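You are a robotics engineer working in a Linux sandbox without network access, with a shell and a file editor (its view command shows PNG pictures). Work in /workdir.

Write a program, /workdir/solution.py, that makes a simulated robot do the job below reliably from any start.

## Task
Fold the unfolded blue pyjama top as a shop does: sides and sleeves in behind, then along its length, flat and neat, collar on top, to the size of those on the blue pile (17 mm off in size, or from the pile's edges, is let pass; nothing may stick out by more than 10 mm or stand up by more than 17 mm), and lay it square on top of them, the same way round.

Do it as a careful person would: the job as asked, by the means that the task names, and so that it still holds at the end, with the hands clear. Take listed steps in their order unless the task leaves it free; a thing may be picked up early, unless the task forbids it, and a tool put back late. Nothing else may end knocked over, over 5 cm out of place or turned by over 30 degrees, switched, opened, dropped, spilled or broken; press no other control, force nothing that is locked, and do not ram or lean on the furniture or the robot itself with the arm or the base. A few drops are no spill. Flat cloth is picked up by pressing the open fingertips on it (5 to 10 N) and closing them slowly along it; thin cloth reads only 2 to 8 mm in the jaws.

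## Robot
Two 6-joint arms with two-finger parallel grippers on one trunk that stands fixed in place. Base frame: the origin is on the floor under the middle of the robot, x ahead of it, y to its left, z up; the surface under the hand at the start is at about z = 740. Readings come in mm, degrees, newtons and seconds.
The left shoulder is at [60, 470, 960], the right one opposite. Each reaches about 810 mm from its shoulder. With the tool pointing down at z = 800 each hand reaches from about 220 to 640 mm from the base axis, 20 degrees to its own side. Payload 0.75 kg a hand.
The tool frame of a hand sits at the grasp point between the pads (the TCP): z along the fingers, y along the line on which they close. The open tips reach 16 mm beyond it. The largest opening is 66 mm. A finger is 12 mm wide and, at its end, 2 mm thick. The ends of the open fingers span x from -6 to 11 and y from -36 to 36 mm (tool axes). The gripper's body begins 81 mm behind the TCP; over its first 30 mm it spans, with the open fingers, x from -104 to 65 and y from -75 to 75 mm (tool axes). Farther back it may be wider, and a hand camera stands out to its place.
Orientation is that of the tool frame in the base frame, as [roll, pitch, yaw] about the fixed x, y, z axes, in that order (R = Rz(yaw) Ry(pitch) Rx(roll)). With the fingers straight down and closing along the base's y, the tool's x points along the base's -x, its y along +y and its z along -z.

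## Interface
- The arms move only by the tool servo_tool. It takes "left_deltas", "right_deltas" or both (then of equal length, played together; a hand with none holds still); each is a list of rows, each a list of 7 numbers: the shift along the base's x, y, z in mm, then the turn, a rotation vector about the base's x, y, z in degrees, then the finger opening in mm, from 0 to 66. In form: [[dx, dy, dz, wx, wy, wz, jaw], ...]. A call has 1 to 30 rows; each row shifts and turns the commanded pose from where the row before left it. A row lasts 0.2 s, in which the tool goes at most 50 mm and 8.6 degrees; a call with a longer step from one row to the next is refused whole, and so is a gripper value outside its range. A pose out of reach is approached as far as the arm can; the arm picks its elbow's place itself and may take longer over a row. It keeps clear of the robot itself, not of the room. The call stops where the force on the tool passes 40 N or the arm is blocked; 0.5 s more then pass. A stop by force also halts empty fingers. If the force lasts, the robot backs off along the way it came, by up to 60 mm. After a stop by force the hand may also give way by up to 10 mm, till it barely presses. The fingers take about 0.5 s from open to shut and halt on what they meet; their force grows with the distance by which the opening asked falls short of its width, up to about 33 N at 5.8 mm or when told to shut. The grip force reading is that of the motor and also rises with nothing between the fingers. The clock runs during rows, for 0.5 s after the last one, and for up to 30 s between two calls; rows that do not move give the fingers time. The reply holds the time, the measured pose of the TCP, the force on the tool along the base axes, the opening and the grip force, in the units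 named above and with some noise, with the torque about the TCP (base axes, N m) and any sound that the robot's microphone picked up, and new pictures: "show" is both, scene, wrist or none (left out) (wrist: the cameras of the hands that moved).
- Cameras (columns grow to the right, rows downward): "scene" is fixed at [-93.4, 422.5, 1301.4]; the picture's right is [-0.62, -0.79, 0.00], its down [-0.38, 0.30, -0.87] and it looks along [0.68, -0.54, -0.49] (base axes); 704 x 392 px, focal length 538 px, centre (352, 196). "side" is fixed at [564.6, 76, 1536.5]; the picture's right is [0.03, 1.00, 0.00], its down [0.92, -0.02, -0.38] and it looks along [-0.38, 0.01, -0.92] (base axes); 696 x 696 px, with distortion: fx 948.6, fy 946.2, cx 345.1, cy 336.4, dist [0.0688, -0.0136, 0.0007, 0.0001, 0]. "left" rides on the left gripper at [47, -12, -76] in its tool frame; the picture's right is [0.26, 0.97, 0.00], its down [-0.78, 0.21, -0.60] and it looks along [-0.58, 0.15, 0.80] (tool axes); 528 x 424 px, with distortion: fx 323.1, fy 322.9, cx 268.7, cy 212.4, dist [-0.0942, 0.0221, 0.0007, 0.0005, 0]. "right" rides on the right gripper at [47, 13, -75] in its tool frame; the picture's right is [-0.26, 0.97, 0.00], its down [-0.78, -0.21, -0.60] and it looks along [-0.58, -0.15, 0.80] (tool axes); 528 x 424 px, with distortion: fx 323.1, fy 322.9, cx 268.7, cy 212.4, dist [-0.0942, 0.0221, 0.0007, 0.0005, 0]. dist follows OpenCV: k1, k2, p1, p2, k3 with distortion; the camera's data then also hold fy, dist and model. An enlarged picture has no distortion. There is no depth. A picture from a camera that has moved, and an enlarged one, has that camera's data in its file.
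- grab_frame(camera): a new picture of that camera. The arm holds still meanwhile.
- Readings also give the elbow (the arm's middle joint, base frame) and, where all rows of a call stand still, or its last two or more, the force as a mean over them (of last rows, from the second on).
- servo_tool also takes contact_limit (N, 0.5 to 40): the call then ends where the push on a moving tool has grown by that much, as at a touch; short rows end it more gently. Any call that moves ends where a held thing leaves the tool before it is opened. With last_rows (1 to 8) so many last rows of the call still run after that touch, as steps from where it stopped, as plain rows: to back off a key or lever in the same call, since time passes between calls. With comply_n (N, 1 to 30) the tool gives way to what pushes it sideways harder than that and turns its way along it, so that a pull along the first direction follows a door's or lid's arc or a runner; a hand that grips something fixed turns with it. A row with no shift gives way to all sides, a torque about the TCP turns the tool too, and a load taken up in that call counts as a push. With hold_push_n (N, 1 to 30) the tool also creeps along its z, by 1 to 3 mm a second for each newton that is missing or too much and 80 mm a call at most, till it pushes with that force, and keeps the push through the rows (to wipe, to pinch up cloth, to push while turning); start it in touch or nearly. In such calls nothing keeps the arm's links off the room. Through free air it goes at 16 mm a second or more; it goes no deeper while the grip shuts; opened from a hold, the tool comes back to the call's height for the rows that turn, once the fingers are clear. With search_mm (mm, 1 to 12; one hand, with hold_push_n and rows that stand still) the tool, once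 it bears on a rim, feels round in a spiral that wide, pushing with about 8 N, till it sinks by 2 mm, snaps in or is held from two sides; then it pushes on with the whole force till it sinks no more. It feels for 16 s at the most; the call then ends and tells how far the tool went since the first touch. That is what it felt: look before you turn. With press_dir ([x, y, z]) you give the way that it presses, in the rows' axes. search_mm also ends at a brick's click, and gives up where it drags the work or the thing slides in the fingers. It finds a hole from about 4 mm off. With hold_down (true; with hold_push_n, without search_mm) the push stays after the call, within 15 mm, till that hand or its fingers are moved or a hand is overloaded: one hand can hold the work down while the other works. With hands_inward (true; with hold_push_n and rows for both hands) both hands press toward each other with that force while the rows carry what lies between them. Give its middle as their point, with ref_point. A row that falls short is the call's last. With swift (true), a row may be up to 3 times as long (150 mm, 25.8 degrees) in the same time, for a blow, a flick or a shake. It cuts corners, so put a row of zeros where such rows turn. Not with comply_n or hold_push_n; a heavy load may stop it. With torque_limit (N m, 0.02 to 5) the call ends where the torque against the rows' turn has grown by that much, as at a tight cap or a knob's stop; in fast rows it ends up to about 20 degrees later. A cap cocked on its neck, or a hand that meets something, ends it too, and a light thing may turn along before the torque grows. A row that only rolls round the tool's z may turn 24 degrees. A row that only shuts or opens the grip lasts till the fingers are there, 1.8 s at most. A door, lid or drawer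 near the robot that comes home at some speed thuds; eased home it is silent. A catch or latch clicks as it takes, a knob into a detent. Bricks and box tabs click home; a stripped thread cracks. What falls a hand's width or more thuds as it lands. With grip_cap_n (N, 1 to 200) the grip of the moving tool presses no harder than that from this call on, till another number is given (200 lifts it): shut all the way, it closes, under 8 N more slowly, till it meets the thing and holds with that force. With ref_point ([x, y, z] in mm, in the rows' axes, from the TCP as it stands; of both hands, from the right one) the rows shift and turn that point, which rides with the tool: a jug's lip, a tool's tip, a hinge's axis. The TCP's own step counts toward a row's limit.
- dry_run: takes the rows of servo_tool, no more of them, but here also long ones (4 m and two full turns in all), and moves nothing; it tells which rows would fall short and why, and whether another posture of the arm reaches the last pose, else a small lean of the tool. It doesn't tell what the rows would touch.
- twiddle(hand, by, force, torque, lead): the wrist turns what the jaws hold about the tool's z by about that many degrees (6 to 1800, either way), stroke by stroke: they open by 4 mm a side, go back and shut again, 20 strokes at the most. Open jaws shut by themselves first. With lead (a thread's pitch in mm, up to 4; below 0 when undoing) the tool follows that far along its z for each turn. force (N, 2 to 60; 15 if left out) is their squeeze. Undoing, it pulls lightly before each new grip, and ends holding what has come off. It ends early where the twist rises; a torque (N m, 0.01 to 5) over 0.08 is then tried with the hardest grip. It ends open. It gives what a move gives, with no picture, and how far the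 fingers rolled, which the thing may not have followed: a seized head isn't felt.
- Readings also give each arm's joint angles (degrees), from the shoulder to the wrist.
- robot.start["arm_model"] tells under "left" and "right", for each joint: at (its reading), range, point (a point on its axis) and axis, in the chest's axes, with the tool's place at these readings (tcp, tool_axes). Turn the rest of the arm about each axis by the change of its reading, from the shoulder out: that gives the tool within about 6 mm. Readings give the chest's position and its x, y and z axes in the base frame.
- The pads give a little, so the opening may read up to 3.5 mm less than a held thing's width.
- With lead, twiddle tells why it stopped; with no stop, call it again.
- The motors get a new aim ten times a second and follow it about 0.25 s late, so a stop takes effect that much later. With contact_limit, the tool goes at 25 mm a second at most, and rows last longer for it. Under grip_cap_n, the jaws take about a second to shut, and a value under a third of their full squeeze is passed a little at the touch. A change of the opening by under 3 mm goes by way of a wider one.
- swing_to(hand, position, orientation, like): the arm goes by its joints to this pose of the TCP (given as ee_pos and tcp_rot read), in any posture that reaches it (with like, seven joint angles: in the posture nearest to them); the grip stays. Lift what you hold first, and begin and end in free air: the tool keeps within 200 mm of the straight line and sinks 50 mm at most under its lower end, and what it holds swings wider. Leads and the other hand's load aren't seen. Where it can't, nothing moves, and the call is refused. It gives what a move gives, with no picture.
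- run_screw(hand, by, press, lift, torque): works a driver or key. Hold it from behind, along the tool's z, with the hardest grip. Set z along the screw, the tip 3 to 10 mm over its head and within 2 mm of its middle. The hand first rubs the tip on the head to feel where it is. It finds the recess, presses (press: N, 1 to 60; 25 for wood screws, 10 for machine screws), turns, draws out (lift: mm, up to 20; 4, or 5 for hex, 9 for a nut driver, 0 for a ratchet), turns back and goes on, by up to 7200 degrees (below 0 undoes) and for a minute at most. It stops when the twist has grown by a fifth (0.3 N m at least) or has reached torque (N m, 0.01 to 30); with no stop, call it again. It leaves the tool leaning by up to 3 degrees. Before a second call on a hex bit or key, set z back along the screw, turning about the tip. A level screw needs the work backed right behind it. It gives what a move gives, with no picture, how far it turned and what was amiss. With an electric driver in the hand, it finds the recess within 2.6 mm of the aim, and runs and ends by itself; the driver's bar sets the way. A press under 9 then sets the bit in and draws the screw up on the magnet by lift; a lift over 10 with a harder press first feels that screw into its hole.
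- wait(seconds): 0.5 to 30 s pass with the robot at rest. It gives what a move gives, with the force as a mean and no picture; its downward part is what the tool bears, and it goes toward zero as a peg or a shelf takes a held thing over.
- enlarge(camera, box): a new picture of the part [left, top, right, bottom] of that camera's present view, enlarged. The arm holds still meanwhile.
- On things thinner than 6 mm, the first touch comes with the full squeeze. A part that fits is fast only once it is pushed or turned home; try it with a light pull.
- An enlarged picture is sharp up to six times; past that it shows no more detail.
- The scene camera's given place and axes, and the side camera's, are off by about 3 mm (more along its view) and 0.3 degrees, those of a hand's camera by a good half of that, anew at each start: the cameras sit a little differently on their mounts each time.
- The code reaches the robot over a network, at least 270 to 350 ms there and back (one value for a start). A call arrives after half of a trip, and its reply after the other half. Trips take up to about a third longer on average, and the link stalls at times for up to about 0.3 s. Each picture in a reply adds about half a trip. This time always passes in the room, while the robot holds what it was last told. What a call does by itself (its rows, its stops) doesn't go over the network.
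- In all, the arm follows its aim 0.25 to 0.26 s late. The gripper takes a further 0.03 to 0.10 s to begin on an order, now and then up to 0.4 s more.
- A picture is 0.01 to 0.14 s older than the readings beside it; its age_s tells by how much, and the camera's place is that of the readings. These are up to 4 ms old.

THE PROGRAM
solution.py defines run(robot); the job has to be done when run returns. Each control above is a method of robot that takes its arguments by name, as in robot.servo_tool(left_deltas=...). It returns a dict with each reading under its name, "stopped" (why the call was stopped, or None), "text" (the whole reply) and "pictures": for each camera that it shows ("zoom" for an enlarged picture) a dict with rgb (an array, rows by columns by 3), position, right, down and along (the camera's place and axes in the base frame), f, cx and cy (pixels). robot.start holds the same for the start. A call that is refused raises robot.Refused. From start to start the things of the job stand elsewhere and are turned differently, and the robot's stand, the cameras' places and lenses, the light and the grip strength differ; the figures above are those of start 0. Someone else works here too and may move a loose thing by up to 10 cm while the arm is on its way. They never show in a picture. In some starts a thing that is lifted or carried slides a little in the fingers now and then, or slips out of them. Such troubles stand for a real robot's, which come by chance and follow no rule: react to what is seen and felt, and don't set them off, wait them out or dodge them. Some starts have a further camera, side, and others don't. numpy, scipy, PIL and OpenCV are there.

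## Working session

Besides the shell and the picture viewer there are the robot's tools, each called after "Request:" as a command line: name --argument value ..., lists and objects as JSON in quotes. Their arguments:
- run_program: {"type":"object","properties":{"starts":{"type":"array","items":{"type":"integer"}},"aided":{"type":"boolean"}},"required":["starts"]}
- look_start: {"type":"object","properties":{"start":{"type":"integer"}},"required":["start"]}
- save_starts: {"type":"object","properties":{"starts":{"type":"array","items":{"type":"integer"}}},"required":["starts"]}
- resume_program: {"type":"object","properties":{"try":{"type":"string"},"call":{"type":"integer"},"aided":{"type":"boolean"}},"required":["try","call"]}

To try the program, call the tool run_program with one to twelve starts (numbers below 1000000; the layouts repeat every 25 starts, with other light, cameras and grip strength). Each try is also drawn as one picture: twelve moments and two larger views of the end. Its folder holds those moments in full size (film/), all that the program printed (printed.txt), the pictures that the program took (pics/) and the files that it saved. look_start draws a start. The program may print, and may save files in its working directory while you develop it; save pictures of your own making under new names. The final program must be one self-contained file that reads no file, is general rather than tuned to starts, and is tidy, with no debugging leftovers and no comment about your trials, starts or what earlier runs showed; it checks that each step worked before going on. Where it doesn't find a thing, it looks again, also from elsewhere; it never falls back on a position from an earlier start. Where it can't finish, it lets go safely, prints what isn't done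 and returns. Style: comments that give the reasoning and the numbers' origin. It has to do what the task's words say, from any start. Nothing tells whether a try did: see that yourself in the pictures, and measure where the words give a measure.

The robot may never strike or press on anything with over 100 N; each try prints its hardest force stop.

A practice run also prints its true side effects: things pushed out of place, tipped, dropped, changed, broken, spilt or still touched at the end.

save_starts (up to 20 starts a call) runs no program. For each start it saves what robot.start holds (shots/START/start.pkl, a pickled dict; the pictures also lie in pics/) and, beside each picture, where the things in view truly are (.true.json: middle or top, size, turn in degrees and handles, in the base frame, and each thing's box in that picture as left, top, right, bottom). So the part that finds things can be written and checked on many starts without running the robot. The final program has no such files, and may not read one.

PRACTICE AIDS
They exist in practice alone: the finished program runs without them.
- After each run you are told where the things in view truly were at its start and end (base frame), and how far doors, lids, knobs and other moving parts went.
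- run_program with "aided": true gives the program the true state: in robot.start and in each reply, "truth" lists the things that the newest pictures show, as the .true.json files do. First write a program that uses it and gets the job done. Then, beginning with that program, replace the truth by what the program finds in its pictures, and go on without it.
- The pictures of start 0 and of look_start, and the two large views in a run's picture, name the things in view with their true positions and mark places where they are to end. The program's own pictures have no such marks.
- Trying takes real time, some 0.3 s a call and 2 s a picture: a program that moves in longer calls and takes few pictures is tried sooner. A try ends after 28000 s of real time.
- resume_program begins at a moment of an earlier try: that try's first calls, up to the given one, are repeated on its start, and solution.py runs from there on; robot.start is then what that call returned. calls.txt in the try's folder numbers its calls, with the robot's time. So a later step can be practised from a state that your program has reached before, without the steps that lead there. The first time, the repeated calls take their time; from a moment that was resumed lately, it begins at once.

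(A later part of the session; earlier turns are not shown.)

View /workdir/pics/a.png

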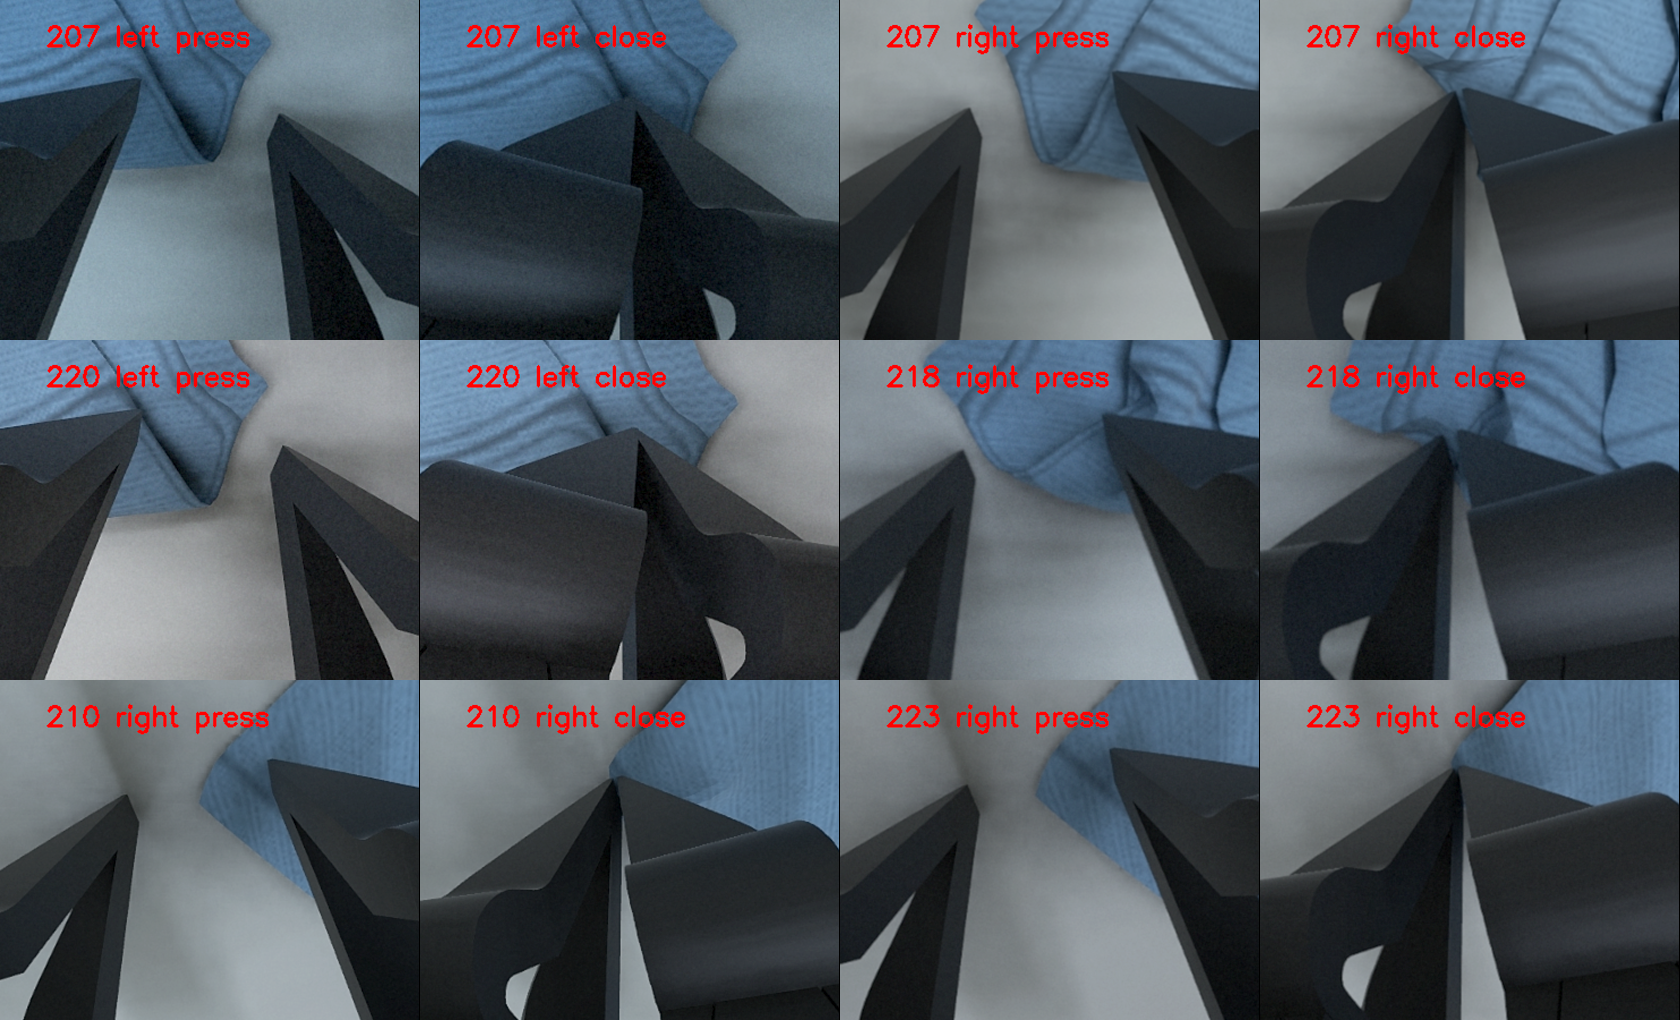

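```bash
cd /workdir; ls; ls runs | tail -30; cat mk.sh; wc -l dev/*.py
```

```text
__pycache__
camfit.py
colors.py
dev
fake.py
geo.py
jerr.py
jf4.py
jf5.py
jfit.py
jfit2.py
jfit3.py
kfit.py
mk.sh
mont.py
off.py
pics
pk.py
plan.py
pv.py
runs
sheet.py
shots
shw.py
solution.py
start0
summ.py
t_cal.py
t_model.py
t_pile.py
t_shape.py
tmpl.py
tr.py
010_start123
010_start124
011_start100
011_start101
011_start102
011_start107
011_start110
011_start114
011_start118
011_start120
011_start123
011_start124
012_start107
013_start107
014_start207
014_start214
014_start218
014_start223
015_start200
015_start201
015_start202
015_start207
015_start210
015_start211
015_start214
015_start216
015_start218
015_start220
015_start223
015_start224
#!/bin/bash
cd /workdir; cat dev/p1_arm.py dev/p2_vision.py dev/p3_shapes.py dev/p4_motion.py $(for f in "$@"; do echo dev/$f.py; done) dev/dbg.py > solution.py; python3 -m py_compile solution.py; date
   51 dev/dbg.py
   21 dev/e1.py
   16 dev/e2.py
   73 dev/e3.py
  127 dev/e4.py
  153 dev/e5.py
  170 dev/e6.py
  161 dev/e7.py
  179 dev/e8.py
   23 dev/kin.py
   50 dev/lib0.py
  141 dev/p1_arm.py
  224 dev/p2_vision.py
   94 dev/p3_shapes.py
   70 dev/p4_motion.py
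   20 dev/t1.py
 1573 total
```

```bash
cd /workdir; cat dev/p1_arm.py dev/p4_motion.py
```

```text
import numpy as np
import cv2
from scipy.spatial.transform import Rotation

UP = np.array([0.0, 0.0, 1.0])
TIP = 16.0            # the fingertips reach this far beyond the TCP
WIDE_OPEN = 66.0


class Trouble(Exception):
    """A step that could not be done; the text says which."""


def turn(rotvec_deg):
    return Rotation.from_rotvec(rotvec_deg, degrees=True).as_matrix()


def turn_of(matrix):
    return Rotation.from_matrix(matrix).as_rotvec(degrees=True)


def heading(angle_deg):
    """The level unit vector with this angle from the base's x."""
    return np.array([np.cos(np.radians(angle_deg)), np.sin(np.radians(angle_deg)), 0.0])


def angle_of(vector):
    return float(np.degrees(np.arctan2(vector[1], vector[0])))


def wrap(angle_deg):
    return (angle_deg + 180.0) % 360.0 - 180.0


def tool(yaw=0.0, lean=0.0, toward=0.0):
    """Tool axes: fingers down and closing along y, turned by yaw, then the tips leaned toward a heading."""
    return turn(lean * heading(toward - 90.0)) @ turn(yaw * UP) @ np.diag([-1.0, 1.0, -1.0])


class Arm:
    """One arm: its kinematics, the errors of its readings, and the command it was last given.

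    The motors' readings are off by a fixed angle in each joint, which the
    calibration finds. All planning is in true poses of the point between the
    fingertips; this class turns those into the rows of servo_tool.
    """

    JOINTS = [0, 1, 3, 4, 5, 6]     # the third entry of the readings is a dummy
    # Measured in free air: friction leaves each joint LAG degrees behind its command, and the
    # arm's weight adds SAG, and SAG_PER_MM for each mm that the hand reaches out from the joint.
    LAG = np.array([0.19, 0.92, 0.47, 0.14, 0.28, 0.2])
    SAG = np.array([0.0, 0.46, -0.3, 0.0, 0.0, 0.0])
    SAG_PER_MM = np.array([0.0, 0.0035, 0.0, 0.0015, 0.0, 0.0])

    def __init__(self, name, start):
        self.name = name
        self.side = 1.0 if name == "left" else -1.0
        model, chest = start["arm_model"][name], np.array(start["chest position"])
        self.at = np.array(model["at"])[self.JOINTS]
        axis = np.array(model["axis"])[self.JOINTS]
        self.axis = axis / np.linalg.norm(axis, axis=1)[:, None]
        self.point = np.array(model["point"])[self.JOINTS] + chest
        self.limits = np.array(model["range"])[self.JOINTS].T
        self.tcp0 = np.array(model["tcp"]) + chest
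        self.axes0 = Rotation.from_matrix(np.array(model["tool_axes"]).T).as_matrix()
        self.shoulder = self.point[1]
        self.offset = np.zeros(6)       # true joint angles less read ones
        self.drag = np.zeros(6)         # -1..1: the way each joint last moved
        self.bias = np.zeros(6)         # what the command needs beyond friction and weight
        self.jaw = WIDE_OPEN
        self.read(start)
        self.reset_command()

    def forward(self, joints):
        """TCP, tool axes and Jacobian (mm and degrees per degree)."""
        rot, shift, axes, points = np.eye(3), np.zeros(3), [], []
        for axis, point, step in zip(self.axis, self.point, turn(self.axis * (joints - self.at)[:, None])):
            axes.append(rot @ axis)
            points.append(rot @ point + shift)
            shift = shift + rot @ (point - step @ point)
            rot = rot @ step
        tcp, axes = rot @ self.tcp0 + shift, np.array(axes)
        return tcp, rot @ self.axes0, np.vstack([np.radians(np.cross(axes, tcp - np.array(points))).T, axes.T])

    def inverse(self, tcp, axes, joints):
        """Joint angles for a pose, by damped Newton steps from a guess, and what is left of the error."""
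        weight = np.array([1.0, 1.0, 1.0, 3.0, 3.0, 3.0])     # a degree counts as 3 mm, the hand being 200 mm long
        for _ in range(30):
            place, rot, jacobian = self.forward(joints)
            error = np.r_[tcp - place, turn_of(axes @ rot.T)] * weight
            if np.abs(error).max() < 0.03:
                break
            jacobian = jacobian * weight[:, None]
            step = np.linalg.solve(jacobian.T @ jacobian + 0.01 * np.eye(6), jacobian.T @ error)
            joints = np.clip(joints + step / max(1.0, np.abs(step).max() / 15.0), *self.limits)
        return joints, float(np.linalg.norm(error))

    def read(self, reply):
        self.joints = np.array(reply[self.name + "_joint angles"])[self.JOINTS]
        self.gap = reply[self.name + "_finger_gap"]
        self.force = np.array(reply[self.name + "_force"])

    def pose(self):
        """The true point between the fingertips and the true tool axes."""
        tcp, axes, _ = self.forward(self.joints + self.offset)
        return tcp + TIP * axes[:, 2], axes

    def lead(self, joints):
        """By how many degrees the command has to run ahead of these joint angles."""
        levers = np.degrees(self.forward(joints)[2][2])
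        return self.LAG * self.drag + self.SAG + self.SAG_PER_MM * levers + self.bias

    def rows(self, path, stride=1.0):
        """Rows for a path of (tip, axes, jaw), the command running ahead by each joint's lag."""
        rows, joints = [], self.joints
        for tip, axes, jaw in path:
            goal = self.inverse(tip - TIP * axes[:, 2], axes, joints + self.offset)[0] - self.offset
            self.drag = np.clip(self.drag + (goal - joints) / 0.3, -1.0, 1.0)
            joints = goal
            place, rot, _ = self.forward(joints + self.lead(joints))
            shift, spin = place - self.command[0], turn_of(rot @ self.command[1].T)
            share = stride / max(stride, np.linalg.norm(shift) / 49.5, np.linalg.norm(spin) / 8.5)    # a row's limits
            self.command = (self.command[0] + share * shift, turn(share * spin) @ self.command[1])
            self.aim, self.jaw = (tip, axes), float(np.clip(jaw, 0.0, WIDE_OPEN))
            rows.append([*(share * shift).tolist(), *(share * spin).tolist(), self.jaw])
        return rows

    def learn(self, gain):
        """After a move through free air: take in by how much the joints missed their command."""
        commanded = self.inverse(*self.command, self.joints)[0]
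        miss = commanded - self.joints - self.lead(self.joints)
        if self.unsure:     # the robot has changed the command's height by an amount that shows only now
            sunk = (self.forward(self.joints)[2] @ miss)[2]
            self.command, self.unsure = (self.command[0] - sunk * UP, self.command[1]), False
        else:
            self.bias += gain * miss

    def reset_command(self):
        """At the start and after a stop, the command is where the arm stands."""
        self.command = self.forward(self.joints + self.lead(self.joints))[:2]
        self.aim, self.unsure = self.pose(), True


# ---------------------------------------------------------------- moving

class Rig:
    """The robot with its two arms and its eyes."""

    def __init__(self, robot):
        self.robot = robot
        self.left, self.right = Arm("left", robot.start), Arm("right", robot.start)
        self.arms = [self.left, self.right]
        self.eyes = Eyes(robot.start, {arm.name: arm for arm in self.arms})

    def take(self, reply):
        if "left_joint angles" in reply:
            for arm in self.arms:
                arm.read(reply)
        return self.eyes.views(reply)

    def grab(self, *cameras):
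        return [view for camera in cameras if camera in self.eyes.cameras
                for view in self.take(self.robot.grab_frame(camera=camera))]

    @staticmethod
    def paths(ways, pace):
        """One pose a row through each arm's waypoints (tip, axes, jaw); the arms pass them together."""
        paths = {arm: [] for arm in ways}
        now = {arm: (*arm.aim, arm.jaw) for arm in ways}
        for k in range(max(len(way) for way in ways.values())):
            goals = {arm: way[min(k, len(way) - 1)] for arm, way in ways.items()}
            spins = {arm: turn_of(goals[arm][1] @ now[arm][1].T) for arm in ways}
            count = int(np.ceil(max(max(np.linalg.norm(goals[arm][0] - now[arm][0]) / pace,
                                        np.linalg.norm(spins[arm]) / 7.0, 1.0) for arm in ways) - 0.05))
            for arm, (tip, _, jaw) in goals.items():
                tip0, axes0, jaw0 = now[arm]
                paths[arm] += [(tip0 + (tip - tip0) * s, turn(spins[arm] * s) @ axes0, jaw)
                               for s in np.arange(1, count + 1) / count]
            now = goals
        return paths

    def move(self, ways, pace=42.0, show="none", rest=0, gain=0.5):
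        """Go through the waypoints at pace mm a row, rest for some rows, and give the views asked for."""
        swift = pace > 50.0
        paths = {arm: path + path[-1:] * rest for arm, path in self.paths(ways, pace).items()}
        rows = {arm: arm.rows(path, 3.0 if swift else 1.0) for arm, path in paths.items()}
        count = len(next(iter(rows.values())))
        for first in range(0, count, 30):
            reply = self.robot.servo_tool(show=show if first + 30 >= count else "none", swift=swift,
                                          **{arm.name + "_deltas": r[first:first + 30] for arm, r in rows.items()})
            views = self.take(reply)
            if reply["stopped"]:
                for arm in ways:
                    arm.reset_command()
                raise Trouble("a move was stopped: " + reply["stopped"])
        for arm in ways if gain else ():
            arm.learn(gain)
        return views

    def press(self, paths, force, show="none"):
        """Follow one (shift, jaw) a row while the tools press down with this force."""
        rows = {arm.name + "_deltas": [[*np.asarray(shift, float).tolist(), 0.0, 0.0, 0.0, float(jaw)]
                                       for shift, jaw in path] for arm, path in paths.items()}
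        views = self.take(self.robot.servo_tool(hold_push_n=force, press_dir=[0, 0, -1], show=show, **rows))
        for arm, path in paths.items():
            # The robot has sunk the command by itself: some 1.5 mm for each newton, the joints being soft.
            arm.drag[1], arm.unsure = 1.0, True
            place = arm.command[0] + sum(shift for shift, _ in path)
            place[2] = arm.forward(arm.joints + arm.lead(arm.joints))[0][2] - 1.5 * force
            arm.command, arm.aim, arm.jaw = (place, arm.command[1]), arm.pose(), float(path[-1][1])
        return views
```

```bash
cd /workdir; cat dev/e8.py dev/dbg.py
```

```text
def P(*a): return np.array(a,float)
def within_reach(arm,tip,axes,reach=590,toward=None):
    d=tip-arm.shoulder; az=angle_of(d) if toward is None else toward
    for lean in np.arange(0,60,1.):
        R=turn(lean*heading(az-90))@axes
        if np.linalg.norm(d-216*R[:,2])<reach: break
    return R
def calibrate(rig):
    V=rig.V0
    for l,r in (((P(270,120,1150),tool(-15,0,0)),(P(270,-160,1150),tool(15,0,0))),
                ((P(330,130,860),tool(-50,0,0)),(P(330,-190,860),tool(50,0,0))),
                ((P(430,130,900),tool(-20,-15,0)),(P(430,-190,900),tool(20,-15,0)))):
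        V+=rig.move({rig.left:[(*l,66)],rig.right:[(*r,66)]},show='wrist',rest=1)
    g=search(rig.eyes,V,top_outline(np.zeros(5)))
    n,sd,m=rig.eyes.fit(V,top_outline,np.r_[g,0,0],[50,50,10,.4,.4],gates=(60,60,45,30,20,12,8,5,4,3,3),calibrate=True)
    SPY.say('top',n,sd,len(m),m[:,3].std(),'cov',coverage(top_outline(n),m),'table',rig.eyes.table,rig.left.offset,rig.right.offset)
    for a in rig.arms: a.aim=a.pose()
    return n
def survey(rig,x=330,y=190,z=1020):
    V=rig.move({a:[(P(x,a.side*y,z),tool(-a.side*35,10,-a.side*90),66)] for a in rig.arms},show='both',rest=1)
    return V+rig.grab('side')
def look_at_pile(rig,pile):
    return rig.move({rig.left:[(place_points([-10,-20,1120],pile),tool(pile[2],-17,pile[2]),66)]},show='wrist',rest=1)
def find_pile(rig,guess,ignore):
    V=look_at_pile(rig,guess); g=search(rig.eyes,V,pile_outline(np.zeros(4)),ignore); res=[]
    for h in (0,180):
        n,sd,m=rig.eyes.fit(V,pile_outline,np.r_[g+[0,0,h],0],[20,20,8,3],gates=(25,15,10,6,4,3,2.5)); n[2]=wrap(n[2])
        res.append((coverage(pile_outline(n),m),n))
    c,n=max(res,key=lambda r:r[0]); SPY.say('pile',n,[r[0] for r in res]); return n
def grip_pose(p,c,R,w):
    """tip point with the inner finger over p and the outer one on p's level; the finger axis outward"""
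    y=R[:,1]*np.sign(R[:,1]@c)
    return p+(w/2+1)*np.r_[y[:2],-y[2]],y
def hover(rig,grips,w,heights,extra={}):
    for h in heights: V=rig.move({**{a:[(grip_pose(*g,w)[0]+UP*h,g[2],w)] for a,g in grips.items()},**extra},show='wrist' if h==heights[-1] else 'none',rest=1,gain=.8)
    return V
def pinch(rig,grips,w,thick=False,force=6):
    """grips: arm -> (inner finger point, outward, axes)"""
    G={a:grip_pose(*g,w) for a,g in grips.items()}
    SPY.tag='down'; rig.move({a:[(G[a][0]+UP*6,g[2],w)] for a,g in grips.items()},pace=15,rest=1,gain=0)
    SPY.tag='press'; rig.press({a:[((G[a][0]-a.pose()[0])*[.8,.8,0]*(i==0),w) for i in range(7)] for a in grips},force,show='wrist')
    k=4
    SPY.tag='close'; rig.press({a:[(G[a][1]*[-1,-1,1]*w/2/k,w*(1-i/k)) for i in range(1,k+1)] for a in grips},force,show='wrist')
def let_go(rig,grips,w):
    SPY.tag='letgo'
    rig.move({a:[(a.aim[0]+UP*4+g[1]*w*s/2,a.aim[1],w*s) for s in (.5,1)] for a,g in grips.items()},pace=15,rest=1,gain=0)
    rig.move({a:[(a.aim[0]+UP*50,a.aim[1],w)] for a in grips},rest=1)
def slide(rig,pose,v):
    T=rig.eyes.table; goal=np.r_[max(v['hem'],pose[0]+5),v['y'],0,pose[3:]]
    def at(a,s,z=0):
        p=place_points([v['pu'],a.side*(v['pv']+2*s),T+z],pose+(goal-pose)*s); return p
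    R={a:within_reach(a,max((at(a,0),at(a,1)),key=lambda p:np.linalg.norm(p-a.shoulder)),tool(0),580) for a in rig.arms}
    SPY.tag='reach'; rig.move({a:[(at(a,0,70),R[a],0),(at(a,0,10),R[a],0)] for a in rig.arms},rest=1)
    k=int(max(np.linalg.norm(at(a,1)-at(a,0)) for a in rig.arms)/14)+1
    SPY.tag='slide'; rig.press({a:[((at(a,1)-at(a,0))/k*(i>=6),0) for i in range(6+k)] for a in rig.arms},v['pf'])
    SPY.goal=goal; SPY.tag='off'; rig.move({a:[(a.aim[0]+UP*35,R[a],0)] for a in rig.arms},rest=1)
    SPY.tag='survey0'; V=survey(rig)
    n,sd,m=rig.eyes.fit(V,top_outline,goal,[15,15,4,.01,.01],gates=(40,25,15,10,6,4)); SPY.say('squared',n,sd,len(m),m[:,3].std(),'cov',coverage(top_outline(n),m))
    return n
def take_sleeves(rig,pose,v):
    T=rig.eyes.table; w=v['bite']+14
    def grips(pose): return {a:(place_points([-337,a.side*(260-v['bite']),T],pose),heading(pose[2]+a.side*90),tool(pose[2],v['slean'],pose[2]-a.side*90)) for a in rig.arms}
    for attempt in range(3):
        g=grips(pose); SPY.tag='hover'; V=hover(rig,g,w,(90,40) if attempt==0 else (40,))
        for a in rig.arms:
            use=np.zeros(21,bool); use[:6]=True; use=use if a.side>0 else np.r_[use[-2::-1],False]
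            n,sd,m=rig.eyes.fit([x for x in V if x.arm is a],top_outline,pose,[4,4,1,.01,.01],gates=(15,10,6,4),use=use)
            SPY.say('  refit',grips(n)[a][0]-g[a][0],len(m)); g[a]=grips(n)[a]
        pinch(rig,g,w)
        if min(a.gap for a in rig.arms)>.8: return
        let_go(rig,g,w)
    raise Trouble('pinch failed')
def fold_sides(rig,pose,v):
    T=rig.eyes.table; gv=260-v['bite']-2
    def at(pose,a,u,vv,z): return place_points([u,a.side*vv,T+z],pose)
    for a in (rig.right,rig.left):
        L=gv-v['vc']
        def wp(s):
            du=np.interp(s,[0,.2,.5,.8,1],[0,.3*v['bulge'],v['bulge'],v['bulge'],0])+np.interp(s,[.8,1],[0,v['du']])
            p=at(pose,a,-337+du,v['vc']+L*np.cos(np.pi*s),8+10*s+v['peak']*L*np.sin(np.pi*s)*(1-.3*abs(np.cos(np.pi*s))))
            return (p,within_reach(a,p,tool(pose[2])),0)
        SPY.tag='over'; rig.move({a:[wp(s) for s in v['ss']]},pace=40 if len(v['ss'])>5 else 150)
        SPY.tag='over2'; rig.move({a:[wp(s) for s in (.9,1)]},pace=20,rest=1)
        p,R=a.aim; d=heading(pose[2]-a.side*90)
        SPY.tag='open'; rig.move({a:[(p+d*12,R,30)]},pace=6,rest=1,gain=0)
        SPY.tag='up'; rig.move({a:[(p+d*14+UP*45,R,30),(P(330,a.side*220,900),tool(-a.side*35,10,-a.side*90),66)]},pace=40)
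    return pose
def see_strip(rig,pose,V):
    n,sd,m=rig.eyes.fit(V,strip_outline,np.r_[pose[:3],[95]*6],[10,10,3]+[15]*6,gates=(30,20,12,8,5,4)); SPY.say('strip',n,sd,len(m),m[:,3].std(),'cov',coverage(strip_outline(n),m))
    return n
def half(rig,strip,v):
    T=rig.eyes.table; bite=v['hbite']; w=bite+v['hout']; tw=v['twist']; tp=v['tip']; arms=rig.arms
    def hand(a,yaw,pitch,twist): return turn(pitch*heading(yaw-90))@tool(yaw+a.side*(90-twist),v["hlean"],yaw-a.side*90)
    g={}; own={}
    for a,hw in ((rig.left,strip[5]),(rig.right,strip[8])):
        own[a]=P(shoulder_line(hw-v['hin']),a.side*(hw-v['hin']),T)-bite*heading(180-a.side*tw)
        g[a]=(place_points(own[a],strip),heading(strip[2]+180-a.side*tw),hand(a,strip[2],tp,tw))
    for attempt in range(3):
        SPY.tag='hover2'; hover(rig,g,w,(100,45) if attempt==0 else (45,))
        pinch(rig,g,w,force=7)
        if min(a.gap for a in arms)>1.6: break
        let_go(rig,g,w)
    else: raise Trouble('pinch 2 failed')
    def at(a,pose,u,z,pitch,twist):
        p=place_points([u,own[a][1],T+z],pose); return (p,within_reach(a,p,hand(a,pose[2],pitch,twist),597,pose[2]-a.side*90),0)
    u0=np.mean([o[0] for o in own.values()]); H=v['H']; pt=v['pitch']
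    SPY.tag='raise'; V=rig.move({a:[at(a,strip,u0,35,tp,tw),at(a,strip,u0-v['back']*.45,H*.8,pt,25),at(a,strip,u0-v['back'],H,pt,25)] for a in arms},pace=35,show='both',rest=1)
    V+=rig.grab('side')
    use=np.zeros(15,bool); use[[0,1,12,13,14]]=True
    def hem_outline(n): return strip_outline(np.r_[n,strip[3:]])
    guess=strip[:3]-np.r_[(v['back']+.8*H-42)*heading(strip[2])[:2],0]
    hem,sd,m=rig.eyes.fit(V,hem_outline,guess,[5,6,1.5],gates=(25,20,12,8,5,4),use=use); SPY.say('hem',hem,guess,sd,len(m),np.bincount(m[:,2].astype(int)))
    ue=-(451+u0)-v['d']; R=v['R']; te=v['tend']
    SPY.tag='flip'; n=len(v['th'])+1
    rig.move({a:[at(a,hem,-196+R*np.cos(np.radians(t)),15+R*np.sin(np.radians(t)),pt*(1-(i+1)/n),25+(te-25)*(i+1)/n) for i,t in enumerate(v['th'])]+[at(a,hem,ue-3,v['layz']+20,0,te)] for a in arms},pace=150,show='both',gain=.7)
    SPY.tag='lay'; rig.move({a:[at(a,hem,ue,v['layz'],0,te)] for a in arms},pace=15,show='wrist',rest=1,gain=0)
    o=bite+12; d={a:heading(hem[2]-a.side*te) for a in arms}
    SPY.tag='open2'; rig.move({a:[(a.aim[0]+d[a]*o*v['sweep'],a.aim[1],o)] for a in arms},pace=8,rest=1,show='wrist',gain=0)
    SPY.tag='up2'; rig.move({a:[(a.aim[0]+d[a]*6+UP*60,a.aim[1],a.jaw)] for a in arms},pace=25)
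    return hem
def carry(rig,pk,pile,v):
    a=rig.left; T=rig.eyes.table; bite=v['cbite']; lean=v['clean']; l=np.radians(lean); cu=v['cu']
    w=min((bite+14)/np.cos(l),66); gv=pk[4]/2-bite
    g=(place_points([cu,gv,T],pk),heading(pk[2]+90),tool(pk[2],lean,pk[2]-90))
    SPY.tag='hover3'; hover(rig,{a:g},w,(110,55),{rig.right:[(P(280,-300,1000),tool(35),66)]})
    for attempt in range(3):
        pinch(rig,{a:g},w,force=8)
        if a.gap>15: SPY.tag='close+'; rig.press({a:[(P(0,0,0),0)]*3},8)
        if 4.5<a.gap<15: break
        let_go(rig,{a:g},w)
    else: raise Trouble('pinch 3 failed')
    def at(pose,vv,z,du=0): return (place_points([cu+du,vv,T+z],pose),tool(pose[2],lean,pose[2]-90),0)
    H=v['cH']; H1=v['cH1']
    SPY.tag='hang'; rig.move({a:[at(pk,gv,30),at(pk,gv+15,H1)]},pace=30,show='both',rest=1)
    first=at(pile,-165,H1); first[0][0]=max(first[0][0],305)
    SPY.tag='bring'; rig.move({a:[first,at(pile,-70,H)]},pace=40,gain=.8)
    way=[at(pile,gv+p[0],*p[1:]) for p in v['way']]
    SPY.tag='lay3'; rig.move({a:way},pace=v['cpace'],show='both',rest=1,gain=0)
    d=heading(pile[2]+90)
    SPY.tag='open3'; rig.move({a:[(a.aim[0]+d*v['out'],a.aim[1],50)]},pace=10,rest=2,show='wrist',gain=0)
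    SPY.tag='up3'; rig.move({a:[(a.aim[0]+d*12+UP*70,a.aim[1],50)]},pace=25)
BASE=dict(bite=26,slean=6,hem=690,pu=-170,pv=125,pf=4,vc=90,du=-24,bulge=5,peak=.6,ss=np.arange(1,9)/10,hbite=25,hout=14,hin=13,hlean=15,tip=9,twist=25,tend=-25,H=150,back=90,pitch=12,R=198,th=(96,54),d=-30,layz=38,sweep=.45,
  cbite=35,clean=20,cu=0,cH=130,cH1=95,cpace=25,out=20,way=[(-45,127),(0,107),(20,76)])
LOW=dict(cH=110,cH1=80,way=[(-45,105),(0,90),(20,66)])
VAR={207:dict(),
 218:dict(LOW,R=180),
 224:dict(LOW,sweep=.9,cu=10),
 201:dict(th=(112,80,48),R=205,cu=10),
 210:dict(H=125,back=80,th=(105,60),R=185,cu=-10),
 214:dict(LOW,tend=0,cu=-10),
 200:dict(LOW,hin=20,sweep=.25,out=32),
 220:dict(hin=20,sweep=.9,layz=32,cH=95,cH1=70,way=[(-45,92),(0,80),(20,62)]),
 202:dict(LOW,layz=50,sweep=.25),
 223:dict(hbite=20,cH=120,way=[(-45,115),(5,100),(22,95)],out=8),
 211:dict(LOW,hbite=20,hin=8,cbite=42),
 216:dict(LOW,H=170,back=85,R=205,clean=10),
}
def main(robot):
    rig=Rig(robot); rig.V0=rig.eyes.views(robot.start); v=dict(BASE,**VAR[robot.num])
    pose=calibrate(rig)
    SPY.tag='pile0'; pile=find_pile(rig,P(350,400,0),top_outline(pose))
    if getattr(robot.r,'fake',0): t=max([t for t in robot.start['truth'] if t['name'].startswith('folded')],key=lambda t:t['centre'][2]); pile=P(*t['centre'][:2],t['yaw']+90,0)
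    v['y']=min(0,pile[1]-95/np.cos(np.radians(pile[2]))+np.tan(np.radians(pile[2]))*(353-pile[0])-303)
    pose=slide(rig,pose,v)
    take_sleeves(rig,pose,v)
    pose=fold_sides(rig,pose,v)
    SPY.tag='survey1'; strip=see_strip(rig,pose,survey(rig))
    hem=half(rig,strip,v)
    SPY.tag='survey2'; V=survey(rig,x=330)
    pk,sd,m=rig.eyes.fit(V,packet_outline,np.r_[place_points([-82,0],hem),hem[2],228,185],[25,10,4,20,15],gates=(40,30,20,12,8,5)); SPY.say('packet',pk,sd,len(m),'cov',coverage(packet_outline(pk),m))
    SPY.tag='pile2'; p2=find_pile(rig,pile,packet_outline(pk))
    if not getattr(robot.r,'fake',0): pile=p2
    carry(rig,pk,pile,v)
    SPY.tag='pile1'; V=look_at_pile(rig,pile)
    n,sd,m=rig.eyes.fit(V,lambda n:packet_outline(n,42),np.r_[pile[:3],pk[3:]],[20,20,5,15,15],gates=(30,20,12,8,5)); SPY.say('placed',np.r_[own_points(n,pile),n[2]-pile[2],n[3:]],'cov',coverage(packet_outline(n),m))
    SPY.tag='profile'; a=rig.left
    rig.move({a:[(place_points([-20,-190,960],pile),tool(pile[2]+90),66),(place_points([20,-190,800],pile),tool(pile[2]+90,10,pile[2]+90),66)]},show='wrist',rest=1)


import os, pickle, time, traceback
np.set_printoptions(precision=1, suppress=True, linewidth=200)
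class Spy:
    """development only: logs calls and views"""
    def __init__(s, robot):
        s.r=robot; s.start=robot.start; s.Refused=robot.Refused; s.f=open('log.txt','w'); s.t0=time.time(); s.tag=''; s.views=[]; s.truths=[]; s.joints=[]; s.last=robot.start; s.n=0
        s.num=int(os.getcwd().split('start')[-1].split('_')[0]) if 'start' in os.getcwd() else 0
    def say(s,*a): print(*a,file=s.f,flush=True)
    def __getattr__(s,name):
        def f(**kw):
            s.last=getattr(s.r,name)(**kw); s.n+=1; s.kw=kw; s.name=name; return s.last
        return f
def spy_on(robot):
    global SPY
    SPY=Spy(robot); take=Rig.take
    def take2(rig,reply):
        v=take(rig,reply); s=SPY
        import sys
        fr=sys._getframe(1); names=[]
        while fr and len(names)<1:
            if fr.f_code.co_name not in('move','press','grab','<listcomp>','take2'): names.append(fr.f_code.co_name)
            fr=fr.f_back
        line=f"#{s.n} {reply.get('time_s',0):.1f}s rt{time.time()-s.t0:.0f} {names[0]} {s.tag}"
        for a in rig.arms:
            if a.name+'_deltas' in getattr(s,'kw',{}):
                s.joints.append(dict(n=s.n,tag=s.tag,arm=a.name,q=a.joints.copy(),cmd=a.command,qc=a.inverse(*a.command,a.joints)[0],drag=a.drag.copy(),bias=a.bias.copy(),unsure=a.unsure,press='hold_push_n' in s.kw,F=a.force,T=reply.get(a.name+'_wrist_torque'),J=a.forward(a.joints)[2]))
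                p,R=a.pose(); line+=f" | {a.name[0]} {p} e={p-a.aim[0]} F={a.force} gap={a.gap}"
        if reply.get('stopped'): line+=' STOP '+reply['stopped'][:80]
        if s.name!='grab_frame': s.say(line)
        for w in v: s.views.append((s.n,s.tag or names[0],w))
        for t in reply.get('truth') or []:
            if t['name'].startswith('unf') and getattr(s,'lt',None)!=t.get('own_corners'):
                s.lt=t.get('own_corners'); s.say('   truth',np.array(t['own_corners']).astype(int).tolist(),'neck',t['neck'],'top',t['top_z'],'open',t['lies_open'])
            s.truths.append((s.n,s.tag,t))
        s.rig=rig
        return v
    Rig.take=take2
    return SPY
def spy_save():
    s=SPY
    if not hasattr(s,'rig'): return
    s.rig.eyes.place([w for _,_,w in s.views])
    pickle.dump(dict(joints=s.joints,truths=s.truths,errors=s.rig.eyes.errors,certainty=s.rig.eyes.certainty,cast=s.rig.eyes.cast,extra=getattr(s,'__dict__').get('extra'),
       views=[dict(n=n,tag=t,camera=w.camera,rgb=w.rgb,origin=w.origin,axes=w.axes,lens=w.lens,dist=w.dist,given=w.given,joints=getattr(w,'joints',None)) for n,t,w in s.views]),open('log.pkl','wb'))
def run(robot):
    spy=spy_on(robot)
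    try: main(spy)
    except Exception: spy.say(traceback.format_exc()); print(traceback.format_exc()[-300:])
    finally: spy_save()
```

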